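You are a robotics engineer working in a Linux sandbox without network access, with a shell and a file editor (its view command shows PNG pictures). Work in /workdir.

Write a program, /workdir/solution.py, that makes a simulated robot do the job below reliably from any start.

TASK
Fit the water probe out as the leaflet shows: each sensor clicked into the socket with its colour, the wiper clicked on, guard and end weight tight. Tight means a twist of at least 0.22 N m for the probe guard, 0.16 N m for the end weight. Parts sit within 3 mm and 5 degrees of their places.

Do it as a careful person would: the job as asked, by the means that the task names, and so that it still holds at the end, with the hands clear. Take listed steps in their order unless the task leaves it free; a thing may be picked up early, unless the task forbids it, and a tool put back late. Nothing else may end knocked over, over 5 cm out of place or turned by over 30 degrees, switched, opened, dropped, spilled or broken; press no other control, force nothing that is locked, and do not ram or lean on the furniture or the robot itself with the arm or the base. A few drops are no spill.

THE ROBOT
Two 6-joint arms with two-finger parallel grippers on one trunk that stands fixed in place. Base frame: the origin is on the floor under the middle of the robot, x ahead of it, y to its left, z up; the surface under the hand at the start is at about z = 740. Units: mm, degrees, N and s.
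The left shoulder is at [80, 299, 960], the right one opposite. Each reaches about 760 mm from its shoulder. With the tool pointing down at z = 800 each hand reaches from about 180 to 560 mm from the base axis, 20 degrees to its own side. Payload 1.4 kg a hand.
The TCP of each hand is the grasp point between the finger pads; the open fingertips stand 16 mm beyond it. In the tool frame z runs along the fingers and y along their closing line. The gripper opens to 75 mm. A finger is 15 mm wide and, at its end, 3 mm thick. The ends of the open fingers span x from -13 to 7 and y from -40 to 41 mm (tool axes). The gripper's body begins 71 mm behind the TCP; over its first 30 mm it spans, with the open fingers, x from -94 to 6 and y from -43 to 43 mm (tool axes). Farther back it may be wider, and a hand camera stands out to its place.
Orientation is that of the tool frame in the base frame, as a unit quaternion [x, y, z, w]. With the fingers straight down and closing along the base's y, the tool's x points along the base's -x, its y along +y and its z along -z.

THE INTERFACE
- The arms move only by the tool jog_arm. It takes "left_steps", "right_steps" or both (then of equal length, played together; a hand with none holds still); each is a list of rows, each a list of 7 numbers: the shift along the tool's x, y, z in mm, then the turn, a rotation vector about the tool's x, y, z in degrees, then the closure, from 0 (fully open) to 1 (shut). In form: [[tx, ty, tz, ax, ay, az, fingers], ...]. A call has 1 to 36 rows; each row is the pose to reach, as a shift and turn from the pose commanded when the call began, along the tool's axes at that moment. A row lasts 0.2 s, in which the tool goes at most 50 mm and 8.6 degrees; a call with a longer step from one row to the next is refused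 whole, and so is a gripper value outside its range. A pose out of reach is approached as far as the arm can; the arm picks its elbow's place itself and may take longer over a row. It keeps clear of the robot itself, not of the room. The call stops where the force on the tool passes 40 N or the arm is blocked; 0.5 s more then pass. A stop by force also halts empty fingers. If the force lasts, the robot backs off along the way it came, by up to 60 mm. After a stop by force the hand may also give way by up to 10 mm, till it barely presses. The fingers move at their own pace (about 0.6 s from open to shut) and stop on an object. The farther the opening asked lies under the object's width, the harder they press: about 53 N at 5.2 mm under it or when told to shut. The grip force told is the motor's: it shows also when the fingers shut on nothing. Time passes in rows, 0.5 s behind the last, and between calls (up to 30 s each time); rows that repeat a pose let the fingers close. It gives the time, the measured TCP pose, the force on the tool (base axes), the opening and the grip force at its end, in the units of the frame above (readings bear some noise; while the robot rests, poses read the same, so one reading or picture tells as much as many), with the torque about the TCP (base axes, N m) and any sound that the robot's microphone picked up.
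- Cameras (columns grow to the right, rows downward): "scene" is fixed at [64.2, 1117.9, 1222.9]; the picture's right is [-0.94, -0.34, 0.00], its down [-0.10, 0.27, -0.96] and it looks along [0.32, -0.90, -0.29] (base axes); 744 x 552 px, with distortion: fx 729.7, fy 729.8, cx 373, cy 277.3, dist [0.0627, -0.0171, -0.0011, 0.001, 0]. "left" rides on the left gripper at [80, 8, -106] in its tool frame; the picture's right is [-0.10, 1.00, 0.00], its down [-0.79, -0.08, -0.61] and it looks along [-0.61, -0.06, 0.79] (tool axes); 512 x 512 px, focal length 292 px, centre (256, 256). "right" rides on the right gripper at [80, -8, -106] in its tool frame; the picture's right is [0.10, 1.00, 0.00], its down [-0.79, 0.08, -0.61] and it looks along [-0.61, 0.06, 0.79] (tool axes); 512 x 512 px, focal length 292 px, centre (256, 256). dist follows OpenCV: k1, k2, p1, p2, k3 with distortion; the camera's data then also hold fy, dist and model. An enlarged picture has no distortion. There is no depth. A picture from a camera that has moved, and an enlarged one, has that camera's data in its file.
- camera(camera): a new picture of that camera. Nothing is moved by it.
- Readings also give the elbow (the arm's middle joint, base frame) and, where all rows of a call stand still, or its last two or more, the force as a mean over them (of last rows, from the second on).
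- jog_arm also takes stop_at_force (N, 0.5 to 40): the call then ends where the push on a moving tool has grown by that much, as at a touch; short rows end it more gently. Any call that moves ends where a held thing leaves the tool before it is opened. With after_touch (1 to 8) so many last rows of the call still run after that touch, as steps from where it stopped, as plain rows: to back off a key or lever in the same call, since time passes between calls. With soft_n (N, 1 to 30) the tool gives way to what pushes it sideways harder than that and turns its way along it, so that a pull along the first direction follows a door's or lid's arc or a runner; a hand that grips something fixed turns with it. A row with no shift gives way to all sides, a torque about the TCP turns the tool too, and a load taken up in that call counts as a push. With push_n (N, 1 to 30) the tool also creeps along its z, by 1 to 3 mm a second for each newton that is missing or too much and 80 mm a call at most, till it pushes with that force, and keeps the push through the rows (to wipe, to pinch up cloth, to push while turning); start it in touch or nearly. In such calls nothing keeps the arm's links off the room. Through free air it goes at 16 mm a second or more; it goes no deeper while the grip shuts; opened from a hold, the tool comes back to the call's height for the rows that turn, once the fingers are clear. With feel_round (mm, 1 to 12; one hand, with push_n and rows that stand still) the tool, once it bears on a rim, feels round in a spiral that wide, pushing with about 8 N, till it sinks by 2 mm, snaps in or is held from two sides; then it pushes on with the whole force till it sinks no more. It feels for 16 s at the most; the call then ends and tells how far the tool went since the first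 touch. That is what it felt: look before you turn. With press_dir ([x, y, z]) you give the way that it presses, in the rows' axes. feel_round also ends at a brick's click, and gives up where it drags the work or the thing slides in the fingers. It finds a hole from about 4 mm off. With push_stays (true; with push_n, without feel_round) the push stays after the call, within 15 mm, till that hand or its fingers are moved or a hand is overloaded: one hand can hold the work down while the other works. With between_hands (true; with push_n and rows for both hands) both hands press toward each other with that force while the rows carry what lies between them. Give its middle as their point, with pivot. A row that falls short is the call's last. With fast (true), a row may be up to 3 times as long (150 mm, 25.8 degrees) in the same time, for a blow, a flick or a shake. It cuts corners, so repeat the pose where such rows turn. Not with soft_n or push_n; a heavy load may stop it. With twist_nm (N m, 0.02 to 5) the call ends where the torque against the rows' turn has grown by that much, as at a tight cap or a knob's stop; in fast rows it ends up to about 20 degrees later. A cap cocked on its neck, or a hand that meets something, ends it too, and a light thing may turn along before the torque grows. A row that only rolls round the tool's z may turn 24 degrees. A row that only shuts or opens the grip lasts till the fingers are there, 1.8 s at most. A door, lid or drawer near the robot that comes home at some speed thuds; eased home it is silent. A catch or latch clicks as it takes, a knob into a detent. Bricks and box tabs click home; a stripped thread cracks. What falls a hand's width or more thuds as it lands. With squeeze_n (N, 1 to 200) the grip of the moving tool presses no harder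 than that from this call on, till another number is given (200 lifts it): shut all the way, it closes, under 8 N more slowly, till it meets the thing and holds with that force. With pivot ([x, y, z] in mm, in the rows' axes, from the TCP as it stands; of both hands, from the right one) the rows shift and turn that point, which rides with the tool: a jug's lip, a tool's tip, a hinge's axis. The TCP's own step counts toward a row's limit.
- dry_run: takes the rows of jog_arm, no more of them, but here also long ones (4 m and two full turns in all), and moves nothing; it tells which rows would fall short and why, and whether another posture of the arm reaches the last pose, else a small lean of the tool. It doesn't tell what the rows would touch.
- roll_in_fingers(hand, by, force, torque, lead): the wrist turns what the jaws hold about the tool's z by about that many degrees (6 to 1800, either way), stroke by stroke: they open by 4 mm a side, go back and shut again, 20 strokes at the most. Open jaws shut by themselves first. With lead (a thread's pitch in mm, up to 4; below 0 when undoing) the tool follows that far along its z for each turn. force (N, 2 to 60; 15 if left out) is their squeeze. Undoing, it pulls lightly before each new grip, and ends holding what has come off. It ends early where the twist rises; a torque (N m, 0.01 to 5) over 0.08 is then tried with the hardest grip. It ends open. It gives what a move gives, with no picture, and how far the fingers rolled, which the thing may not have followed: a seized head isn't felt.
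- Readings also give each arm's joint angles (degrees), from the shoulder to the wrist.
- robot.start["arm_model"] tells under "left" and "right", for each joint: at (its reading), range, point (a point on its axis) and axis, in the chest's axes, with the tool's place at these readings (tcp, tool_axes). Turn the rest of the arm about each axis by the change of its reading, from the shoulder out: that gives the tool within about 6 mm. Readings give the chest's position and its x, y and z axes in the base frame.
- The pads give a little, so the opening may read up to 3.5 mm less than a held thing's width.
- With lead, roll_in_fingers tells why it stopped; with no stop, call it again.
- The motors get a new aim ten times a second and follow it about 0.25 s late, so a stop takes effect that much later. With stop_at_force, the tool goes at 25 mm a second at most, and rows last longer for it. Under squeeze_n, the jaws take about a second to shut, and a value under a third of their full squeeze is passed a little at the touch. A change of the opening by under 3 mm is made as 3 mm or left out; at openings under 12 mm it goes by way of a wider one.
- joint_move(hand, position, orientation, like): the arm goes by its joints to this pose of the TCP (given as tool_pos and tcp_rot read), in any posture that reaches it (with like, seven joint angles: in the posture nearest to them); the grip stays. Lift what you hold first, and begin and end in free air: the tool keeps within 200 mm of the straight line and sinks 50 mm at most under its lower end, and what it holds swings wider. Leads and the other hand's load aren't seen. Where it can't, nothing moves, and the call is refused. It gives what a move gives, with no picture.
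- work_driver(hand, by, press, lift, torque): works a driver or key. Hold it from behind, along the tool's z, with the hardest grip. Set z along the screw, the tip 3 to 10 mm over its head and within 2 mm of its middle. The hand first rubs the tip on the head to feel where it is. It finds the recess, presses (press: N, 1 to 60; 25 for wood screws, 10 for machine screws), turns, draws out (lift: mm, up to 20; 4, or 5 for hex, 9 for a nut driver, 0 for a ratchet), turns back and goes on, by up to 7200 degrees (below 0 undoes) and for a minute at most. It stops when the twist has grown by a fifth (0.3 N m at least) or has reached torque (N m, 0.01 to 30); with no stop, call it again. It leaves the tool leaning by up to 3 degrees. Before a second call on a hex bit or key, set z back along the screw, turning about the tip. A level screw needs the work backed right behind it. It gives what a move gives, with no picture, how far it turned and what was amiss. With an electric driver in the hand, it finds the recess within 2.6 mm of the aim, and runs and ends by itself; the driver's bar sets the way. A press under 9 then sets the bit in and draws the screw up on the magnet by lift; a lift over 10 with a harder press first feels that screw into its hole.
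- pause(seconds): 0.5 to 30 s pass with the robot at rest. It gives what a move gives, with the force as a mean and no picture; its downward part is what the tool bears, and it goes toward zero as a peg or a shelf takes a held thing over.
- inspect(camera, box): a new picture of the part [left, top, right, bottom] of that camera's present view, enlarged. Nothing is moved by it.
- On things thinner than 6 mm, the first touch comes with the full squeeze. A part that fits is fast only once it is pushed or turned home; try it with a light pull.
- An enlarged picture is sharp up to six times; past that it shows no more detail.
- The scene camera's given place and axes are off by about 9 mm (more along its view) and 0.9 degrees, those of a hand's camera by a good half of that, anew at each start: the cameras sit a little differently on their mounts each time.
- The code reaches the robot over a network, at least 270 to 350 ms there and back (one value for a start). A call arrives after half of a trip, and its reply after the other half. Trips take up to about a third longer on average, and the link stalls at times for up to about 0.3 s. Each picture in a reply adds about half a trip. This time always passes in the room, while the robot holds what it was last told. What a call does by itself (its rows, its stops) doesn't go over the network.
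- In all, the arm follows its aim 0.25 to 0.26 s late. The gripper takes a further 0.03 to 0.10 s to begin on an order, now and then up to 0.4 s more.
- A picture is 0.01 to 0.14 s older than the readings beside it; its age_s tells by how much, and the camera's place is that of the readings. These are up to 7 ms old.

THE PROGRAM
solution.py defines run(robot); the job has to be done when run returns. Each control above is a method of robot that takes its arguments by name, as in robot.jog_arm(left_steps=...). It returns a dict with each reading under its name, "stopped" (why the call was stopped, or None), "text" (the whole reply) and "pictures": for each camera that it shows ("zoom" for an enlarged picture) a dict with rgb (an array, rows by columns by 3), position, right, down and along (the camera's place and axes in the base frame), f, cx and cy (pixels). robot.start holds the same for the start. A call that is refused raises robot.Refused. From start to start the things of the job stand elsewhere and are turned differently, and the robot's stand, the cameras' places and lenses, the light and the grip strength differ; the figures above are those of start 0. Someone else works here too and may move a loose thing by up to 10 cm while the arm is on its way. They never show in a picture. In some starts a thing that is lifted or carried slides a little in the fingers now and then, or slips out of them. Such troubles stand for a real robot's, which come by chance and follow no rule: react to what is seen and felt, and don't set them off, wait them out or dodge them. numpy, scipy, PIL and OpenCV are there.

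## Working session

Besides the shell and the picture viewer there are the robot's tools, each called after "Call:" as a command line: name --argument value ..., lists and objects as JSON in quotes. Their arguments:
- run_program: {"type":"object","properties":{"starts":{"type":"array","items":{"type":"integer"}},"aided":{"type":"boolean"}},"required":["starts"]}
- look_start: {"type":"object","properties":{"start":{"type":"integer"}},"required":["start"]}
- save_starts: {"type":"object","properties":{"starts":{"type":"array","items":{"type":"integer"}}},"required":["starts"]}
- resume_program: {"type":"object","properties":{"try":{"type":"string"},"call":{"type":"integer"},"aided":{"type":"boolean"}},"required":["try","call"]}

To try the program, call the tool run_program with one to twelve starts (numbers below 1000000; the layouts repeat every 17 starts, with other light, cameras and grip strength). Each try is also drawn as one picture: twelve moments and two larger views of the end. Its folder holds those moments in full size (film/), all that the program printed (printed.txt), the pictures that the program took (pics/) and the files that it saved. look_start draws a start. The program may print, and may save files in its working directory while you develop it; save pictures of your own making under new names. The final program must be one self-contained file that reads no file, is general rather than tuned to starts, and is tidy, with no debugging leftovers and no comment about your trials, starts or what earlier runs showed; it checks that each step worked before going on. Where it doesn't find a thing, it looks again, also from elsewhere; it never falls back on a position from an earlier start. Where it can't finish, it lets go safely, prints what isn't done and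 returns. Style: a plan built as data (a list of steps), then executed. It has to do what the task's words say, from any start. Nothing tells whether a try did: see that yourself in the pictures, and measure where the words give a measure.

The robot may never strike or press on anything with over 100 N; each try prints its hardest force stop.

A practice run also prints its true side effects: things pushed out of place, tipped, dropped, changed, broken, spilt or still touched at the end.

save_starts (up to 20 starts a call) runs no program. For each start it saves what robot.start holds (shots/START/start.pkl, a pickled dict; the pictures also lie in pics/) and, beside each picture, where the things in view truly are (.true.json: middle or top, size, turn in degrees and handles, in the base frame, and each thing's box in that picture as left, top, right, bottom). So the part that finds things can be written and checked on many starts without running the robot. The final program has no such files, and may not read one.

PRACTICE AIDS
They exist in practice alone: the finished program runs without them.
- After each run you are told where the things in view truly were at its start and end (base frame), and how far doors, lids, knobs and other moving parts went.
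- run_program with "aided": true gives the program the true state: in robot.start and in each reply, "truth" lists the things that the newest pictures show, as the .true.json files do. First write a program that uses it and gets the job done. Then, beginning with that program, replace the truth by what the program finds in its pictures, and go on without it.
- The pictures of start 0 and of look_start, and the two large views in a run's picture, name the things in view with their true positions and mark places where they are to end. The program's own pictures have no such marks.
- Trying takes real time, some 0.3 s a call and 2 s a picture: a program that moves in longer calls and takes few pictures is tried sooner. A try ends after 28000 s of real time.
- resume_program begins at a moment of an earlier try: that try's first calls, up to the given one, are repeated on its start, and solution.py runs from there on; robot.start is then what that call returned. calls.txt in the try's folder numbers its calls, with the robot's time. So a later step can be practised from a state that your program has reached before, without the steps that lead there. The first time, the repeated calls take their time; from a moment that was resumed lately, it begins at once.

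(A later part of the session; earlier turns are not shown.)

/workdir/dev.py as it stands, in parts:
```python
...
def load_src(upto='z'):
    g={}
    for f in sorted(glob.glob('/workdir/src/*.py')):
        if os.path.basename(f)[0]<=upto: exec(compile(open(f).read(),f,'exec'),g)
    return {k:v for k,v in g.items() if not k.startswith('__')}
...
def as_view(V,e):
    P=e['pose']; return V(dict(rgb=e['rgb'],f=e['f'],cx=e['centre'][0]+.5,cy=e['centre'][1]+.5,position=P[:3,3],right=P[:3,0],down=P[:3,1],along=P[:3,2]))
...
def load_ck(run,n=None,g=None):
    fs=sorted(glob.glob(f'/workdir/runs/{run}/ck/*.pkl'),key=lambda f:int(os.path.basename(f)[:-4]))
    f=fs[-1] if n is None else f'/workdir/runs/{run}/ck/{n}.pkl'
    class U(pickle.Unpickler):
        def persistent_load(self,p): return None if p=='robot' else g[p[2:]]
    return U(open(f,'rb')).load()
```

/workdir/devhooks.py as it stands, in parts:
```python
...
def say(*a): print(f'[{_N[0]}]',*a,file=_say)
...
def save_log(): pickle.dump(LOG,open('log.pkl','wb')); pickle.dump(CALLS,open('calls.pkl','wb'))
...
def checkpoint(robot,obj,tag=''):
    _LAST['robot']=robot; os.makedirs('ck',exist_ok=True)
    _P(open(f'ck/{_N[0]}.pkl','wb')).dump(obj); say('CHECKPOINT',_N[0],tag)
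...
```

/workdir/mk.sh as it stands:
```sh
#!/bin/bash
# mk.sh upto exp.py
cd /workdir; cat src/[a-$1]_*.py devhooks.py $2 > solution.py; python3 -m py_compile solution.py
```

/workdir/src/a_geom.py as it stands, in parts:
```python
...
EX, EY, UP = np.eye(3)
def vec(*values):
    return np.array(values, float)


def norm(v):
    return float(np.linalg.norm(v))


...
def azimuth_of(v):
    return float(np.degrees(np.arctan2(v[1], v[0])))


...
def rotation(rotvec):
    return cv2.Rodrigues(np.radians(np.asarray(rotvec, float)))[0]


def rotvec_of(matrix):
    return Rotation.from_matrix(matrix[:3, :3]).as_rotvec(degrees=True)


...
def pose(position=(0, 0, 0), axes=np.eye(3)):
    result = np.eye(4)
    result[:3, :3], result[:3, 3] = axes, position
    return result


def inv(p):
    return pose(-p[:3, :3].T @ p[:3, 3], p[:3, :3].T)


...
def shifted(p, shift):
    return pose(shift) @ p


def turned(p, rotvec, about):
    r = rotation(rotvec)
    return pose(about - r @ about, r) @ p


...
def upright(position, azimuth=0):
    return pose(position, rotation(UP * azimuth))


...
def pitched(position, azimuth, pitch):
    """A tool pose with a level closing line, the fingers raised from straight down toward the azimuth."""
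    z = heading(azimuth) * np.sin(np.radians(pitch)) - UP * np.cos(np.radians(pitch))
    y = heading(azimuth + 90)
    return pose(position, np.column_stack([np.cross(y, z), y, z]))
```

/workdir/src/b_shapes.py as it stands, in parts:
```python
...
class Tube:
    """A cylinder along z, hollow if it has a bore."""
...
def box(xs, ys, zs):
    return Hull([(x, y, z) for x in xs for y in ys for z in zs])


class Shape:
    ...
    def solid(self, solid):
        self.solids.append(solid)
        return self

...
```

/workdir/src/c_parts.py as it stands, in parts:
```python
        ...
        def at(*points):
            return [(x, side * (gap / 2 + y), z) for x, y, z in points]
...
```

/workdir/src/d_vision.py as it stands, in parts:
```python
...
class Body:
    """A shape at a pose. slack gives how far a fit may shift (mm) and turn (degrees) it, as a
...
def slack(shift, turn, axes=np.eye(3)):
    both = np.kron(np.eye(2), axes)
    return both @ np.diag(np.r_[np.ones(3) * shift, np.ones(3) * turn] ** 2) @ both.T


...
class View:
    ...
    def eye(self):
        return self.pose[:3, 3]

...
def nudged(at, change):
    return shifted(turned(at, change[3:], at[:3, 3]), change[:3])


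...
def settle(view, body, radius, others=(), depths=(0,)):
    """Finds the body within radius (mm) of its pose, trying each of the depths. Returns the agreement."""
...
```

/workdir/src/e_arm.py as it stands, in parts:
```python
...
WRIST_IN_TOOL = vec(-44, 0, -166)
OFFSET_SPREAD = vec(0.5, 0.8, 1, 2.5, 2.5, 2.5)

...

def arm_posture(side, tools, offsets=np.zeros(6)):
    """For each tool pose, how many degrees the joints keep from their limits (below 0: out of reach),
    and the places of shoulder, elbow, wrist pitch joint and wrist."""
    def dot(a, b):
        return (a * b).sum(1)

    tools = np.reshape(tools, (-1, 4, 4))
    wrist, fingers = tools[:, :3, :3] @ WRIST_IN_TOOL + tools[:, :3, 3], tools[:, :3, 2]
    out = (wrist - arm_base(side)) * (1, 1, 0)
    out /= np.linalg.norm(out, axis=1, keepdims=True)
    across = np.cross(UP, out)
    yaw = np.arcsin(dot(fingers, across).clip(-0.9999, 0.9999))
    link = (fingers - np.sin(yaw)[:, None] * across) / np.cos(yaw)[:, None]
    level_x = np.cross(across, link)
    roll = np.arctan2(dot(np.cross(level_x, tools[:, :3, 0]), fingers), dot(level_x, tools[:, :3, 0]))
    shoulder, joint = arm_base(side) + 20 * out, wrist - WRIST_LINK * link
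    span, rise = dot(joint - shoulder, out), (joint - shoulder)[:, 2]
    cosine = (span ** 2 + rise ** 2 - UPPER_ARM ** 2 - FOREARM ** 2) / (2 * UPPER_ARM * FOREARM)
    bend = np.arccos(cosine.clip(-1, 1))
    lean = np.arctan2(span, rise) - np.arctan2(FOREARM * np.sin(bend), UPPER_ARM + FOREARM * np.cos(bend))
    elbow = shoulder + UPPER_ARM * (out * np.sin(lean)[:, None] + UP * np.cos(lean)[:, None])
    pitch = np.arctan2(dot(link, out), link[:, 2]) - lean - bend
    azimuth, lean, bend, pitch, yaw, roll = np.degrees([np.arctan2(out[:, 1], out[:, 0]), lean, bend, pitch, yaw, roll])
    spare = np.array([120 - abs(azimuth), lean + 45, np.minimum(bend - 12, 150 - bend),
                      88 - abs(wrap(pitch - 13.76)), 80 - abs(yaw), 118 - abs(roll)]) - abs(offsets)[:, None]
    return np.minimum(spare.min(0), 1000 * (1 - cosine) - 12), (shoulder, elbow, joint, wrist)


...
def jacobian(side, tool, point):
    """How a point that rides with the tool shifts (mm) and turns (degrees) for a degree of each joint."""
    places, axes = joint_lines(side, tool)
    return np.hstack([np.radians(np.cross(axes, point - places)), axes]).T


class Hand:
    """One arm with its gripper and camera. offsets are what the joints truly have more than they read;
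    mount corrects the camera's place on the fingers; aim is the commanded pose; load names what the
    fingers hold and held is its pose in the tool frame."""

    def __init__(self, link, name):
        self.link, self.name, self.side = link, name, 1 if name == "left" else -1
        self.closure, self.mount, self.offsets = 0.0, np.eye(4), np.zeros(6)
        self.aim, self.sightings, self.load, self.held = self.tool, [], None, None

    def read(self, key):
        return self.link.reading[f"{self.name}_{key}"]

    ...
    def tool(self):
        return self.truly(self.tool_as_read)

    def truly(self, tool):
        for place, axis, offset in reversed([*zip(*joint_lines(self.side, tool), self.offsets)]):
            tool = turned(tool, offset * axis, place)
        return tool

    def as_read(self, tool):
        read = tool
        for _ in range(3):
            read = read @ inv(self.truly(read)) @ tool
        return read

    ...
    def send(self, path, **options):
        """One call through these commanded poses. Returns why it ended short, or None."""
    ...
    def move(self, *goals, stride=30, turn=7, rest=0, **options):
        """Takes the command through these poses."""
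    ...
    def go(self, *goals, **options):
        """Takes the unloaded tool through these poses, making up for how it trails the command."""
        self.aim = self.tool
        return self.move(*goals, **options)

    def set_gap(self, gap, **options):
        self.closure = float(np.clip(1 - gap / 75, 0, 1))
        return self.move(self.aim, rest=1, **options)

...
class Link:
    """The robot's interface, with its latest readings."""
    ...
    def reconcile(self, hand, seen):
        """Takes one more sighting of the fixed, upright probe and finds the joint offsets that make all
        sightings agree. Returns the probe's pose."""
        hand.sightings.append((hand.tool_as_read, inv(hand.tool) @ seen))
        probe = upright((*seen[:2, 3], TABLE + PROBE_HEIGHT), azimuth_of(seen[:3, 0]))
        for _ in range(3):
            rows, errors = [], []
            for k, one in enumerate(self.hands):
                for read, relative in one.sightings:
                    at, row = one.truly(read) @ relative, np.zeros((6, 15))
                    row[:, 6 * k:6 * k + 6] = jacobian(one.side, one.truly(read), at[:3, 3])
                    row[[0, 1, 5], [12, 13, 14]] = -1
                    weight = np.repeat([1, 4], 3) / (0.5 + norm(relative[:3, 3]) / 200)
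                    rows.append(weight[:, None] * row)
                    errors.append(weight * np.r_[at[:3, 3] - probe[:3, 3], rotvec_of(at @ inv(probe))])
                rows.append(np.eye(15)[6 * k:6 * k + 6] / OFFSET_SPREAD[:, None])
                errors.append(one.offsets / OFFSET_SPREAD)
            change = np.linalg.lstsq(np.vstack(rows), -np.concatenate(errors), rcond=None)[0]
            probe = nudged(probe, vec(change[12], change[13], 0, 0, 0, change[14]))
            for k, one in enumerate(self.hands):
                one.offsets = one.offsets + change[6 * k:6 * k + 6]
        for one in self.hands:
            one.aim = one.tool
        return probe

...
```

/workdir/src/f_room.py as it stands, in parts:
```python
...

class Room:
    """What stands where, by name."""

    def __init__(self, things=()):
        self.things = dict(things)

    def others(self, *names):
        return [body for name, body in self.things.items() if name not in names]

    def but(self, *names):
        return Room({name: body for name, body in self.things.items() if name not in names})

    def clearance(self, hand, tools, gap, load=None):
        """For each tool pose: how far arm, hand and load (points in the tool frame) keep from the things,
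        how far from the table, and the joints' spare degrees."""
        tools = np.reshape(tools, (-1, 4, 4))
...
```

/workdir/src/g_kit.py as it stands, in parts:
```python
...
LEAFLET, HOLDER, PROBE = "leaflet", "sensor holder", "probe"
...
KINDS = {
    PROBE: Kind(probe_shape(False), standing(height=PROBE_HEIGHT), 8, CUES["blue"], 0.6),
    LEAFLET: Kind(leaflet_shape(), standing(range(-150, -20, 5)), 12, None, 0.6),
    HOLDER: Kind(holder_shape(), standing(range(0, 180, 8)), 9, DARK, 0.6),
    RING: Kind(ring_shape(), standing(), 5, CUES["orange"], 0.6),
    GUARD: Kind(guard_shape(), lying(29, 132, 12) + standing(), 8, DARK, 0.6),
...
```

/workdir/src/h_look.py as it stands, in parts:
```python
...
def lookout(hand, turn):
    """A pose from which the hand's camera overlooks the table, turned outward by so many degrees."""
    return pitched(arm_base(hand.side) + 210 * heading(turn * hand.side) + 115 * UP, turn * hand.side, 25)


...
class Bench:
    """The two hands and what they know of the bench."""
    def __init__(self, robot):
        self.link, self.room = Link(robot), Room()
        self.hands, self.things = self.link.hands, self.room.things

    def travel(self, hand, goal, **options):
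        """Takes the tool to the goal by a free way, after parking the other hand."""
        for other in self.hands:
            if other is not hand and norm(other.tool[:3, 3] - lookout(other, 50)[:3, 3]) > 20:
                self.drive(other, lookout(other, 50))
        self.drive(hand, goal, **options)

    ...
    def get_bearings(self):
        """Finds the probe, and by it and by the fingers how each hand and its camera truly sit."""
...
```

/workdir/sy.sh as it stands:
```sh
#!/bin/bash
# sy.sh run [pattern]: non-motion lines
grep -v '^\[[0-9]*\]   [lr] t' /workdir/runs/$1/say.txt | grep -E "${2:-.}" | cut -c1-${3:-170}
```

View /tmp/o.png

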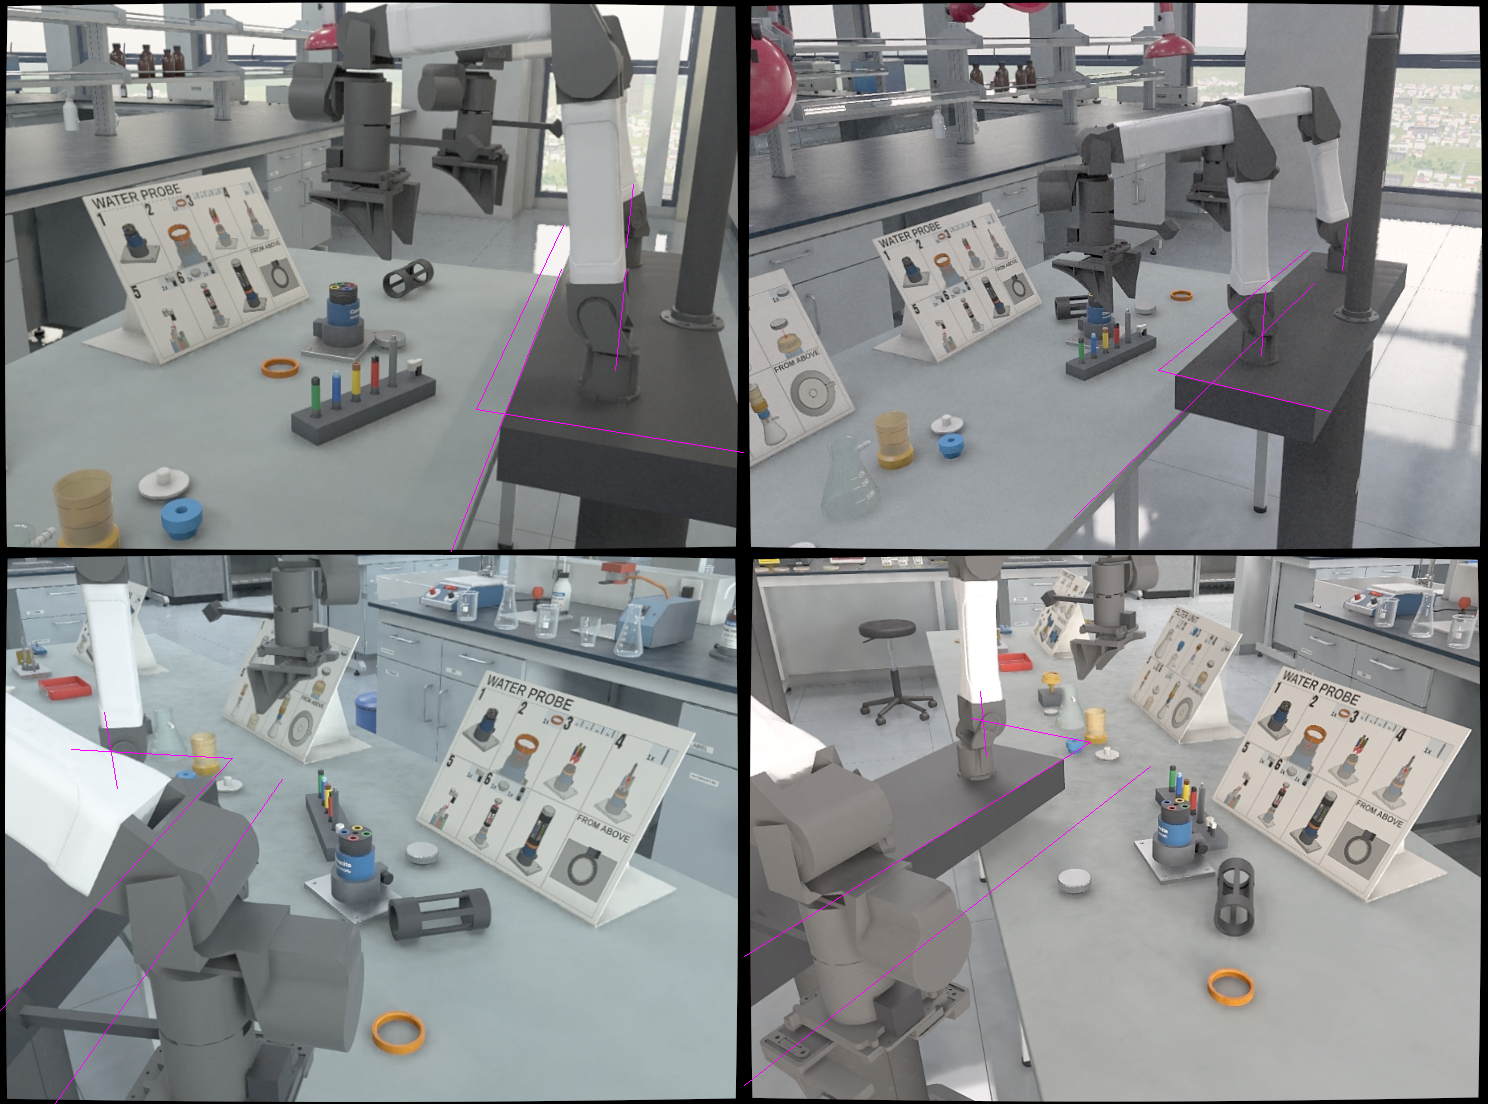

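```bash
cd /workdir && python3 - <<'E'
import re
p='src/e_arm.py'; s=open(p).read()
s=s.replace("OFFSET_SPREAD = vec(0.5, 0.8, 1, 2.5, 2.5, 2.5)","OFFSET_SPREAD = vec(0.3, 0.8, 1, 2.5, 2.5, 2.5, 10, 10)")
s=s.replace('''def arm_posture(side, tools, offsets=np.zeros(6)):''','''def arm_posture(side, tools, offsets=np.zeros(6)):''')
s=s.replace("- abs(offsets)[:, None]","- abs(offsets[:6, None])")
s=s.replace('''offsets are what the joints truly have more than they read;
    mount''','''offsets are what the joints and the base's x and y truly have more
    than they read; mount''')
s=s.replace("0.0, np.eye(4), np.zeros(6)\n","0.0, np.eye(4), np.zeros(8)\n")
s=s.replace('''            tool = turned(tool, offset * axis, place)
        return tool
''','''            tool = turned(tool, offset * axis, place)
        return shifted(tool, (*self.offsets[6:], 0))
''')
s=s.replace("np.zeros((6, 15))","np.zeros((6, 19))")
s=s.replace('''row[:, 6 * k:6 * k + 6] = jacobian(one.side, one.truly(read), at[:3, 3])''','''row[:, 8 * k:8 * k + 8] = np.hstack([jacobian(one.side, one.truly(read), at[:3, 3]), np.eye(6, 2)])''')
s=s.replace("[12, 13, 14]] = -1","[16, 17, 18]] = -1").replace("np.eye(15)[6 * k:6 * k + 6]","np.eye(19)[8 * k:8 * k + 8]")
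s=s.replace("vec(change[12], change[13], 0, 0, 0, change[14])","vec(change[16], change[17], 0, 0, 0, change[18])").replace("change[6 * k:6 * k + 6]","change[8 * k:8 * k + 8]")
open(p,'w').write(s)
p='src/f_room.py'; s=open(p).read()
s=s.replace('''class Room:
    """What stands where, by name."""

    def __init__(self, things=()):
        self.things = dict(things)
''','''def trunk_shape():
    """The robot's own platform with the feet of its arms."""
    shape = Shape().solid(box((-150, 175), (-460, 460), (810, 893)))
    return shape.solid(Tube(60, 893, 1060, (60, 300))).solid(Tube(60, 893, 1060, (60, -300)))


class Room:
    """What stands where, by name."""

    def __init__(self, things):
        self.things = things
''')
s=s.replace('''    def but(self, *names):
        return Room({name: body for name, body in self.things.items() if name not in names})
''','''    def but(self, *names):
        return Room({name: body for name, body in self.things.items() if name not in names})

    def plus(self, name, body):
        return Room({**self.things, name: body})
''')
open(p,'w').write(s)
p='src/h_look.py'; s=open(p).read()
s=s.replace("Link(robot), Room()",'Link(robot), Room({"trunk": Body(trunk_shape(), pose())})')
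open(p,'w').write(s)
E
cat > /tmp/t.py <<'E'
import sys; sys.path.insert(0,'/workdir')
from dev import *
G=load_src('h'); globals().update(G)
R=Room({"trunk": Body(trunk_shape(), pose())})
class H: side=1; offsets=np.zeros(8)
for t in (-60,-35,0,35,50): print(t,[np.round(x,1) for x in R.clearance(H,lookout(H,t),75)])
print([np.round(x,1) for x in R.clearance(H,pitched((236,328,940),10,25),75)])
for s in (0,3,22,27,32):
    run=f'011_start{s}'; B=load_ck(run,g=G); L=pickle.load(open(f'runs/{run}/log.pkl','rb')); T=L[-1]['T']
    for h in B.hands:
        h.offsets=np.r_[h.offsets,0,0]; obs=[]
        for e in L:
            if e.get('name') in('end weight','sensor holder') and (e['k'] in(0,1,4))==(h.name=='left'):
                v=as_view(View,e); t=T[e['name']]; b=Body(KINDS[e['name']].shape,upright([*t['centre'][:2],740],t['yaw']),slack(15,2))
                sc=settle(v,b,30,depths=(-15,0,15))
                if sc>0.65: obs.append((e['name'][-6:],h.as_read(e['tool']),inv(e['tool'])@b.pose,vec(*t['centre'][:2],740),sc))
        h.obs=obs
    for o in B.hands: o.offsets=np.zeros(8)
    h=B.hands[0]; r,rel=h.sightings.pop()
    B.link.reading=dict(B.link.reading); B.link.reading[h.name+'_tool_pos']=r[:3,3]; B.link.reading[h.name+'_tcp_rot']=Rotation.from_matrix(r[:3,:3]).as_quat()
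    P=B.link.reconcile(h,r@rel)
    for h in B.hands:
        print(s,h.name,h.offsets,P[:2,3],round(azimuth_of(P[:3,0]),1),[(n,((h.truly(r)@rel)[:3,3]-t).round().tolist()) for n,r,rel,t,sc in h.obs], 'res',[round(norm((h.truly(r)@rel)[:3,3]-P[:3,3]),1) for r,rel in h.sightings])
E
python3 /tmp/t.py
```

```text
-60 [array([53.]), array([318.]), array([11.7])]
-35 [array([53.]), array([318.]), array([11.7])]
0 [array([53.]), array([318.]), array([11.7])]
35 [array([53.]), array([318.]), array([11.7])]
50 [array([53.]), array([318.]), array([11.7])]
[array([-29.8]), array([183.]), array([8.9])]
0 left [-0.11  0.3  -0.48 -0.17 -1.27  2.68  3.12  1.07] [515.67   6.84] 89.7 [('weight', [-3.0, 5.0, 6.0]), ('holder', [7.0, 1.0, -1.0]), ('weight', [-6.0, 7.0, 3.0]), ('holder', [4.0, 1.0, -2.0]), ('holder', [2.0, 2.0, -6.0])] res [2.1, 0.8, 0.5, 0.2, 1.1]
0 right [ 0.14  0.38 -0.83 -0.25 -1.68  0.05 -3.12 -1.07] [515.67   6.84] 89.7 [('weight', [-2.0, -8.0, 5.0]), ('holder', [2.0, -6.0, 2.0]), ('weight', [-3.0, -9.0, 5.0])] res [1.5, 1.0, 0.6, 0.7]
3 left [ -0.     0.47  -0.86  -1.27  -0.72  -0.23 -12.17  -0.34] [507.22 -46.15] 89.7 [('weight', [-12.0, 2.0, 2.0]), ('holder', [-2.0, -4.0, -4.0]), ('holder', [-4.0, -2.0, -5.0])] res [4.3, 2.0, 0.9, 1.0, 1.0]
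3 right [-0.11  0.43  0.17  4.23 -2.68 -0.97 12.17  0.34] [507.22 -46.15] 89.7 [('weight', [-5.0, -7.0, 4.0]), ('holder', [0.0, -5.0, -1.0]), ('weight', [-8.0, -10.0, 3.0])] res [1.1, 0.4, 0.3, 0.5]
22 left [-0.54  0.31 -0.6   0.03  1.39 -1.27 -5.1  -1.99] [509.64 105.38] 89.6 [('weight', [-9.0, -0.0, 7.0]), ('holder', [-1.0, -3.0, -1.0]), ('weight', [-10.0, 2.0, 3.0]), ('holder', [-3.0, -2.0, -2.0])] res [2.5, 0.3, 0.5, 0.5, 0.8]
22 right [ 0.49  0.3   0.31  1.73 -2.78 -4.88  5.1   1.99] [509.64 105.38] 89.6 [('weight', [-10.0, -9.0, 3.0]), ('holder', [-3.0, -6.0, -5.0]), ('weight', [-11.0, -11.0, -1.0])] res [2.2, 1.1, 1.2, 0.5]
27 left [-0.01 -0.08 -0.06  0.08  1.89  5.08 -5.17 -2.05] [420.67 303.63] 135.5 [('weight', [-10.0, 8.0, 4.0]), ('holder', [-6.0, 8.0, -1.0]), ('weight', [-12.0, 10.0, 3.0]), ('holder', [-7.0, 10.0, -1.0])] res [2.5, 0.5, 0.3, 0.6]
27 right [-0.04  0.33  0.37  1.77  0.76  1.21  5.17  2.05] [420.67 303.63] 135.5 [('holder', [-5.0, 3.0, -13.0])] res [0.3, 0.3]
32 left [ 0.12  0.54 -0.58  2.07 -1.07 -0.91  7.36  2.27] [563.11  57.14] 89.8 [('weight', [-5.0, 7.0, 9.0]), ('holder', [5.0, -2.0, -1.0]), ('holder', [2.0, 2.0, -1.0]), ('holder', [-1.0, 5.0, -5.0])] res [1.8, 1.7, 0.8, 0.5, 0.9]
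32 right [-0.05  0.21 -0.24 -1.63 -0.44  0.49 -7.36 -2.27] [563.11  57.14] 89.8 [('weight', [-1.0, -6.0, 3.0]), ('weight', [-4.0, -7.0, 0.0])] res [2.0, 1.1, 0.2, 0.8]
```

```bash
cd /workdir && cat > exp9.py <<'E'

def run(robot):
    B=Bench(robot)
    try:
        B.get_bearings()
        checkpoint(robot,B)
        h=B.hands[0]; top=B.things[PROBE].pose[:3,3]
        base=pitched(top+100*UP,-30,48)
        B.travel(h,base)
        say('small moves')
        rng=np.random.default_rng(0)
        for size in (0.5,1,2,4):
            for k in range(6):
                d=np.eye(3)[k//2]*size*(1-2*(k%2)); t0=h.tool
                h.go(shifted(h.tool,d)); say('d',d,'->',h.tool[:3,3]-t0[:3,3],rotvec_of(h.tool@inv(t0)))
        say('dither')
        for k in range(8):
            d=rng.normal(size=3)*1.5; t0=h.tool; g=shifted(h.tool,d); h.aim=h.tool
            path=[nudged(g,a*jacobian(1,g,g[:3,3])@np.array([.3,.5,.6,.8,.8,.8])) for a in (1,1,-.8,-.8,.6,.6,-.4,-.4,.2,0)]
            h.send(path); say('d',d,'->',h.tool[:3,3]-t0[:3,3]-d,rotvec_of(h.tool@inv(t0)))
        say('stiffness')
        g=pitched(top-12*UP,-30,50)@pose((0,0,-8))
        B.travel(h,shifted(g,40*UP)); h.go(g); h.set_gap(0)
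        g=h.aim
        for k in range(24):
            w=np.eye(6)[k//4]*(1 if k%4<2 else -1)*(1,.3)[k%2]*(4 if k<12 else 2.5)
            h.move(nudged(g,w),rest=2)
        h.move(g); h.set_gap(75); h.go(shifted(h.tool,60*UP))
    except Exception: say(traceback.format_exc())
    save_log()
E
./mk.sh h exp9.py
```

```text
(no output)
```

Call:
run_program --starts '[0]' --aided true

```text
start 0: the program ran to its end; ended at 143 s after 90 calls; force stops 0; side effects: none; picture: runs/012_start0/film.png
truly, at the start (base frame, mm): bumper ring middle [564.0, 150.0, 745.0], turned 98.0 degrees; green oxygen sensor middle [425.0, 318.0, 783.0], turned -117.0 degrees; blue acidity sensor middle [409.0, 286.0, 783.0], turned -117.0 degrees; yellow turbidity sensor middle [392.0, 254.0, 783.0], turned -117.0 degrees; red conductivity sensor middle [376.0, 222.0, 783.0], turned -117.0 degrees; wiper shaft middle [360.0, 190.0, 795.0], turned -117.0 degrees; wiper brush middle [338.0, 148.0, 780.0], turned -117.0 degrees; probe guard middle [497.0, -343.0, 769.0], turned -101.0 degrees; end weight middle [432.0, -19.0, 750.0], turned 49.0 degrees; sensor holder middle [382.0, 234.0, 765.0], turned -117.0 degrees; funnel lid middle [535.0, 505.0, 753.0], turned -90.0 degrees; silicone bung middle [470.0, 565.0, 753.0], turned -90.0 degrees
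truly, at the end (base frame, mm): bumper ring middle [564.0, 150.0, 745.0], turned 98.0 degrees; green oxygen sensor middle [425.0, 318.0, 783.0], turned -117.0 degrees; blue acidity sensor middle [409.0, 286.0, 783.0], turned -117.0 degrees; yellow turbidity sensor middle [392.0, 254.0, 783.0], turned -117.0 degrees; red conductivity sensor middle [376.0, 222.0, 783.0], turned -117.0 degrees; wiper shaft middle [360.0, 190.0, 795.0], turned -117.0 degrees; wiper brush middle [338.0, 148.0, 780.0], turned -117.0 degrees; probe guard middle [497.0, -343.0, 769.0], turned -101.0 degrees; end weight middle [432.0, -19.0, 750.0], turned 49.0 degrees; sensor holder middle [382.0, 234.0, 765.0], turned -117.0 degrees; probe leaflet middle [806.0, -15.0, 873.0], turned -101.0 degrees
```

```bash
cd /workdir && ./sy.sh 012_start0 'd \[|small|dither|stiff|CHECK|Trace|Error' | cut -c1-150; sed -n '/stiffness/,$p' runs/012_start0/say.txt | cut -c1-190 | head -34
```

```text
[26] CHECKPOINT 26 
[28] small moves
[29] d [0.5 0.  0. ] -> [1.4 0.1 0.1] [-0.07 -0.09  0.11]
[30] d [-0.5 -0.  -0. ] -> [-0.   0.   0.1] [0. 0. 0.]
[31] d [0.  0.5 0. ] -> [-0.5 -0.1 -0.2] [ 0.04 -0.01 -0.1 ]
[32] d [-0.  -0.5 -0. ] -> [ 0.5 -0.4  0.3] [0. 0. 0.]
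[33] d [0.  0.  0.5] -> [0.  0.1 0.1] [-0. -0. -0.]
[34] d [-0.  -0.  -0.5] -> [0. 0. 0.] [0. 0. 0.]
[35] d [1. 0. 0.] -> [0. 0. 0.] [0. 0. 0.]
[36] d [-1. -0. -0.] -> [0. 0. 0.] [0. 0. 0.]
[37] d [0. 1. 0.] -> [-0.29  0.8  -1.31] [0.08 0.09 0.13]
[38] d [-0. -1. -0.] -> [ 0.49 -0.9   1.61] [-0.15 -0.18 -0.02]
[39] d [0. 0. 1.] -> [-0.  -0.1 -0.1] [0. 0. 0.]
[40] d [-0. -0. -1.] -> [0. 0. 0.] [0. 0. 0.]
[41] d [2. 0. 0.] -> [ 1.5  -0.5  -0.51] [-0. -0. -0.]
[42] d [-2. -0. -0.] -> [-1.59  0.6  -0.8 ] [ 0.02  0.1  -0.01]
[43] d [0. 2. 0.] -> [ 0.02  1.8  -0.09] [ 0.07  0.08 -0.11]
[44] d [-0. -2. -0.] -> [-0.12 -1.7   1.5 ] [-0.14 -0.12 -0.06]
[45] d [0. 0. 2.] -> [0.6 0.  1.2] [-0.02 -0.1   0.01]
[46] d [-0. -0. -2.] -> [-0.9  -0.21 -1.31] [ 0.18  0.11 -0.04]
[47] d [4. 0. 0.] -> [ 4.4  -0.39  0.09] [-0.08 -0.14  0.09]
[48] d [-4. -0. -0.] -> [-3.6   0.19 -2.2 ] [ 0.13  0.34 -0.11]
[49] d [0. 4. 0.] -> [-1.37  4.1   0.42] [0.02 0.04 0.27]
[50] d [-0. -4. -0.] -> [ 0.67 -3.5   1.4 ] [-0.18 -0.22 -0.29]
[51] d [0. 0. 4.] -> [ 0.69 -0.7   3.61] [-0.04 -0.15 -0.01]
[52] d [-0. -0. -4.] -> [-1.39  0.69 -4.21] [0.16 0.23 0.05]
[52] dither
[53] d [ 0.19 -0.2   0.96] -> [ 0.61 -0.4  -1.46] [-0.09 -0.14 -0.16]
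[54] d [ 0.16 -0.8   0.54] -> [0.03 0.2  0.95] [0.07 0.04 0.17]
[55] d [ 1.96  1.42 -1.06] -> [ 0.06 -0.32 -0.55] [-0.01 -0.05 -0.02]
[56] d [-1.9  -0.93  0.06] -> [0.49 0.33 0.64] [ 0.04 -0.01 -0.1 ]
[57] d [-3.49 -0.33 -1.87] -> [-0.62  0.12 -0.23] [0.04 0.15 0.01]
[58] d [-1.1  -0.82 -0.47] -> [0.29 0.42 1.28] [-0.18 -0.11  0.04]
[59] d [ 0.62  1.56 -0.19] -> [-0.21 -1.17 -1.22] [ 0.18  0.11 -0.04]
[60] d [ 2.05 -1.    0.53] -> [0.74 0.41 1.97] [-0.33 -0.07  0.1 ]
[60] stiffness
[60] stiffness
[61]   l t102.0 [510.52   9.45 883.06] n3 err [-0.03 -0.22 -0.09] [ 0.15 -0.03  0.03] F[0.3, -0.3, 2.0] T[0.05, 0.08, 0.02] gap 75.0/0.0  
[62]   l t103.3 [509.23   9.74 843.18] n2 err [-1.32  0.07  0.04] [ 0.15 -0.03  0.03] F[2.3, -2.3, 0.3] T[0.08, 0.1, 0.06] gap 75.0/0.1  
[63]   l t104.7 [509.43  10.34 841.67] n2 err [-1.11  0.68 -1.47] [0.21 0.22 0.03] F[-3.9, 2.6, -0.5] T[-0.23, -0.42, -0.05] gap 48.5/53.6  
[64]   l t106.1 [509.93  10.75 841.25] n3 err [-4.61  1.08 -1.89] [0.55 0.93 0.22] F[-7.3, 3.4, 5.0] T[-0.16, -0.45, 0.11] gap 48.5/52.9  
[65]   l t107.5 [509.33  10.34 841.56] n3 err [-2.41  0.68 -1.58] [0.4  0.54 0.06] F[0.8, -0.9, 3.1] T[0.19, 0.16, 0.05] gap 48.5/53.4  
[66]   l t109.0 [507.82   8.43 842.6 ] n3 err [ 1.28 -1.24 -0.54] [-0.16 -0.81 -0.29] F[7.8, -4.7, 0.0] T[0.26, 0.38, -0.1] gap 48.5/53.2  
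[67]   l t110.4 [509.13   9.54 842.09] n3 err [-0.21 -0.13 -1.05] [-0.03 -0.31 -0.29] F[-3.6, 2.3, 0.8] T[-0.24, -0.28, -0.12] gap 48.5/52.6  
[68]   l t111.8 [510.04  11.24 842.29] n3 err [-0.5  -2.42 -0.85] [-0.05 -0.41 -0.03] F[2.1, -4.4, -0.5] T[0.55, -0.12, 0.4] gap 48.5/53.4  
[69]   l t113.2 [509.64  10.64 841.59] n3 err [-0.9  -0.22 -1.55] [ 0.02 -0.32 -0.14] F[-5.3, 3.1, 0.3] T[-0.26, -0.42, -0.03] gap 48.5/52.4  
[70]   l t114.7 [508.01   7.84 841.67] n3 err [-2.53  2.17 -1.47] [ 0.3   0.4  -0.34] F[-7.5, 9.4, 4.1] T[-0.8, -0.28, -0.43] gap 48.5/53.2  
[71]   l t116.1 [508.52   8.74 841.77] n3 err [-2.02  0.27 -1.37] [ 0.35  0.39 -0.2 ] F[-0.1, 0.1, 2.6] T[0.14, 0.33, -0.09] gap 48.5/52.3  
[72]   l t117.5 [509.13   9.94 843.08] n3 err [-1.41  0.28 -4.06] [ 0.28  0.3  -0.08] F[5.7, -3.1, -4.9] T[0.17, 0.11, 0.03] gap 48.5/52.0  
[73]   l t119.0 [509.33  10.14 842.08] n3 err [-1.21  0.48 -2.26] [ 0.24  0.15 -0.1 ] F[1.7, -2.4, 0.5] T[0.19, 0.31, 0.0] gap 48.5/53.0  
[74]   l t120.4 [509.24  10.24 840.48] n3 err [-1.31  0.58  1.33] [ 0.19  0.16 -0.24] F[-8.0, 4.7, 8.5] T[-0.11, 0.06, -0.18] gap 48.5/52.5  
[75]   l t121.8 [509.53  10.24 841.38] n3 err [-1.01  0.58 -0.57] [ 0.22  0.05 -0.08] F[-6.2, 4.7, 2.8] T[-0.24, -0.31, -0.04] gap 48.5/53.2  
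[76]   l t123.3 [507.72   7.93 841.85] n3 err [-2.83 -1.74 -1.29] [-1.52  1.03 -0.34] F[-3.6, 7.0, 2.2] T[-0.99, 0.25, -0.51] gap 48.5/52.7  
[77]   l t124.7 [508.83   9.33 841.97] n3 err [-1.71 -0.33 -1.17] [-0.25  0.35 -0.25] F[3.8, -1.9, 0.7] T[0.11, 0.24, -0.07] gap 48.5/53.0  
[78]   l t126.2 [510.15  11.15 841.62] n3 err [-0.4   1.49 -1.53] [ 1.93 -0.77 -0.48] F[0.6, -6.0, 0.6] T[1.01, -0.47, 0.62] gap 48.3/53.6  
[79]   l t127.6 [509.94  10.45 841.91] n3 err [-0.6   0.79 -1.23] [ 0.42 -0.41 -0.54] F[-5.2, 2.5, 1.2] T[-0.03, -0.33, -0.07] gap 48.3/53.3  
[80]   l t129.1 [509.85  10.36 842.27] n3 err [-0.69  0.7  -0.87] [ 0.74 -0.54 -1.14] F[-5.1, 3.5, 0.0] T[-0.06, -0.32, -0.21] gap 48.3/52.3  
[81]   l t130.5 [508.54   9.04 842.1 ] n3 err [-2.   -0.62 -1.04] [ 0.39 -0.02 -1.27] F[2.6, -2.3, 1.8] T[0.14, 0.24, -0.19] gap 48.3/53.0  
[82]   l t132.0 [508.05   7.93 841.55] n3 err [-2.5  -1.74 -1.59] [-0.48  0.64 -1.77] F[2.7, 2.4, 3.1] T[-0.64, 0.51, -0.91] gap 48.3/52.6  
[83]   l t133.5 [508.24   8.14 841.93] n3 err [-2.3  -1.53 -1.21] [-0.17  0.03 -1.6 ] F[-6.2, 7.0, 0.2] T[-0.59, -0.2, -0.71] gap 48.3/52.5  
[84]   l t134.9 [507.73   7.43 842.  ] n3 err [-2.81 -2.23 -1.14] [ 0.4   0.1  -3.81] F[-1.2, 10.1, 1.0] T[-1.12, 0.53, -1.65] gap 48.3/52.6  
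[85]   l t136.3 [508.24   8.64 841.91] n3 err [-2.3  -1.03 -1.23] [ 0.26 -0.03 -2.12] F[2.7, -1.1, 1.5] T[0.01, 0.35, -0.52] gap 48.3/52.4  
[86]   l t137.8 [509.77  10.85 841.83] n3 err [-0.78  1.18 -1.32] [ 0.04 -0.09  1.05] F[-5.9, 0.2, 0.6] T[0.13, -0.5, 0.51] gap 48.3/52.4  
[87]   l t139.2 [509.36  10.24 841.92] n3 err [-1.18  0.58 -1.23] [ 0.19 -0.12 -0.5 ] F[-0.3, 0.4, 0.2] T[-0.05, -0.06, -0.08] gap 48.3/52.4  
[88]   l t140.2 [508.95   9.24 841.72] n1 err [-1.59 -0.42 -1.43] [ 0.14 -0.11 -1.4 ] F[-4.4, 3.4, 1.1] T[-0.32, -0.24, -0.28] gap 48.3/52.6  
[89]   l t141.6 [509.74  10.14 841.78] n2 err [-0.81  0.48 -1.36] [ 0.27  0.04 -0.18] F[-1.6, 1.0, 1.0] T[-0.06, -0.01, -0.05] gap 75.0/0.0  
[90]   l t142.8 [509.82  10.55 900.23] n2 err [ 0.08  0.42 -1.55] [-0.07 -0.09  0.11] F[0.1, 0.4, -4.2] T[-0.1, -0.07, -0.05] gap 75.0/0.0  
```

```bash
cd /workdir && cat > t_stiff.py <<'E'
from dev import *
G=load_src('h'); globals().update(G)
D=[];T=[];Q=[]
for c in pickle.load(open('runs/012_start0/calls.pkl','rb')):
        if c['control']!='jog_arm' or not 63<=c['n']<=88: continue
        k,n=0,'left'
        rows=c['args'].get(n+'_steps')
        r=c['reply']; aim=c['aims'][k]@pose(rows[-1][:3],rotation(rows[-1][3:6]))
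        tool=pose(r[n+'_tool_pos'],Rotation.from_quat(r[n+'_tcp_rot']).as_matrix())
        J=jacobian(1-2*k,tool,tool[:3,3])
        dq=np.linalg.solve(J,np.r_[aim[:3,3]-tool[:3,3],rotvec_of(aim@inv(tool))])
        tau=np.degrees(J[:3].T@vec(*r[n+'_wrist_force']))/1000+J[3:].T@vec(*r[n+'_wrist_torque'])
        D.append(dq);T.append(tau);Q.append(r['left_joint angles']); print(c['n'],dq,tau,np.array(Q[-1])-Q[0])
D=np.array(D);T=np.array(T);print(len(D))
for j in range(6):
    a,b=np.polyfit(D[:,j],T[:,j],1); print(j,'Nm/deg',round(a,3),'Nm/rad',round(np.degrees(a),1),round(b,3),'corr',round(np.corrcoef(D[:,j],T[:,j])[0,1],2),'sd',D[:,j].std().round(2),T[:,j].std().round(2))
E
python3 t_stiff.py
```

```text
63 [ 0.03 -0.03 -0.14 -0.13 -0.08 -0.  ] [-0.01  0.33  1.28  0.49  0.02  0.05] [0. 0. 0. 0. 0. 0. 0.]
64 [ 0.25  0.27 -0.19 -1.17 -0.32  0.35] [-0.47 -2.06  0.42  0.31  0.03 -0.04] [-0.1  0.3  0.  -1.   1.5 -0.2  0. ]
65 [ 0.13  0.05 -0.03 -0.7  -0.16  0.1 ] [-0.12 -1.48 -1.26 -0.45  0.04  0.01] [ 0.   0.1  0.  -0.6  0.9 -0.2  0. ]
66 [ 0.08 -0.21 -0.39  1.37 -0.04 -0.38] [ 0.07 -0.61 -2.59 -1.24 -0.06  0.08] [ 0.3 -0.4  0.   1.1 -1.7 -0.2 -0.3]
67 [ 0.01 -0.05 -0.43  0.77  0.12 -0.29] [-0.13 -0.27  0.78  0.31 -0.1   0.03] [ 0.  -0.2  0.   0.6 -1.1 -0.2 -0.3]
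68 [ 0.36 -0.19 -0.2   0.75 -0.37  0.07] [-0.96 -0.04 -1.02 -0.5   0.2   0.03] [-0.2 -0.2  0.   0.7 -1.1 -0.3 -0.3]
69 [ 0.12 -0.03 -0.59  0.88 -0.11 -0.16] [-0.17  0.08  1.46  0.61 -0.03  0.01] [-0.1 -0.1  0.   0.5 -0.9 -0.3 -0.3]
70 [-0.12  0.29 -0.54 -0.23  0.34 -0.32] [ 1.57 -1.41  1.7   0.88  0.03  0.06] [ 0.3  0.1  0.  -0.4  0.4 -0.2 -0.1]
71 [ 0.1   0.03 -0.04 -0.5   0.03 -0.12] [-0.07 -0.96 -0.53 -0.02 -0.09  0.03] [ 0.1  0.1  0.  -0.3  0.4 -0.3 -0.1]
72 [ 0.08 -0.37 -0.18  0.15 -0.04 -0.05] [ 0.29  1.92 -0.21 -0.29  0.11  0.05] [ 0.  -0.1  0.  -0.2  0.4 -0.3 -0.2]
73 [ 0.05 -0.12 -0.22  0.09 -0.04 -0.12] [-0.58 -0.22 -0.74 -0.23 -0.2  -0.04] [ 0.   0.   0.  -0.1  0.1 -0.3 -0.2]
74 [-0.    0.36 -0.08 -0.51  0.14 -0.21] [-0.38 -3.23  0.06  0.44 -0.21  0.03] [ 0.   0.2  0.   0.1 -0.3 -0.3 -0.2]
75 [ 0.04  0.09 -0.2  -0.05 -0.07 -0.14] [ 0.27 -0.89  1.21  0.65  0.09  0.03] [ 0.   0.1  0.   0.  -0.2 -0.3 -0.2]
76 [-0.28  0.12 -0.49  0.31  1.68  0.97] [ 1.55 -0.65  1.18  0.65 -0.34 -0.2 ] [ 0.3  0.3  0.  -1.4  2.3 -0.2 -0.2]
77 [-0.03  0.05 -0.28  0.07  0.47  0.13] [ 0.18 -0.6  -1.4  -0.65 -0.01  0.04] [ 0.1  0.1  0.  -0.4  0.6 -0.3 -0.3]
78 [ 0.41 -0.1  -0.   -0.25 -1.22 -1.63] [-1.88 -0.59 -1.33 -0.64  0.39  0.24] [-0.3 -0.3  0.   1.4 -2.4 -1.  -0.6]
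79 [ 0.02  0.03 -0.51  0.61  0.03 -0.78] [-0.45 -0.23  1.2   0.59 -0.05  0.14] [-0.2 -0.1  0.   0.8 -1.3 -0.9 -0.5]
80 [ 0.03  0.09 -0.44  0.43  0.21 -1.42] [-0.11  0.43  1.76  0.9  -0.03  0.25] [-0.5  0.5  0.  -2.3  3.7 -1.7 -0.7]
81 [ 0.04  0.07 -0.27  0.04  0.71 -1.06] [-0.46 -1.05 -1.52 -0.65 -0.24  0.09] [-0.2  0.1  0.  -0.7  1.2 -1.4 -0.9]
82 [-0.29 -0.03 -0.17 -0.04  2.08 -0.68] [ 0.94 -1.62 -1.36 -0.6  -0.63  0.08] [ 0.1 -0.4  0.   2.5 -4.3 -1.2 -1.5]
83 [-0.08  0.07 -0.52  0.55  1.4  -0.95] [ 0.61  0.48  2.47  1.17 -0.35  0.27] [ 0.  -0.2  0.   1.  -1.8 -1.2 -1.2]
84 [-0.32  0.04 -0.19 -0.05  2.97 -2.88] [ 2.48  0.09  1.68  0.92 -0.73  0.5 ] [ 0.2  0.   0.  -0.1  0.1 -1.  -0.9]
85 [-0.12  0.08 -0.42  0.27  1.56 -1.62] [-0.23 -0.81 -1.2  -0.47 -0.43  0.23] [ 0.   0.   0.   0.1 -0.2 -1.1 -1. ]
86 [ 0.19  0.07 -0.52  0.49 -1.01  0.74] [-1.09 -0.05  1.13  0.51  0.15 -0.17] [-0.4 -0.1  0.   0.3 -0.6 -1.6 -1.3]
87 [-0.02  0.08 -0.49  0.42  0.25 -0.51] [ 0.01 -0.12  0.01 -0.02 -0.04  0.05] [-0.3 -0.1  0.   0.3 -0.6 -1.4 -1.2]
88 [-0.1   0.04 -0.48  0.5   1.03 -1.1 ] [-0.03 -0.28  1.09  0.5  -0.21  0.1 ] [-0.1  0.   0.   0.2 -0.4 -1.3 -1.1]
26
0 Nm/deg -4.321 Nm/rad -247.6 0.127 corr -0.85 sd 0.17 0.86
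1 Nm/deg -4.461 Nm/rad -255.6 -0.412 corr -0.7 sd 0.15 0.95
2 Nm/deg -3.587 Nm/rad -205.5 -0.945 corr -0.49 sd 0.18 1.32
3 Nm/deg -0.052 Nm/rad -3.0 0.13 corr -0.04 sd 0.53 0.62
4 Nm/deg -0.248 Nm/rad -14.2 -0.012 corr -0.93 sd 0.91 0.24
5 Nm/deg -0.162 Nm/rad -9.3 0.0 corr -0.94 sd 0.8 0.14
```

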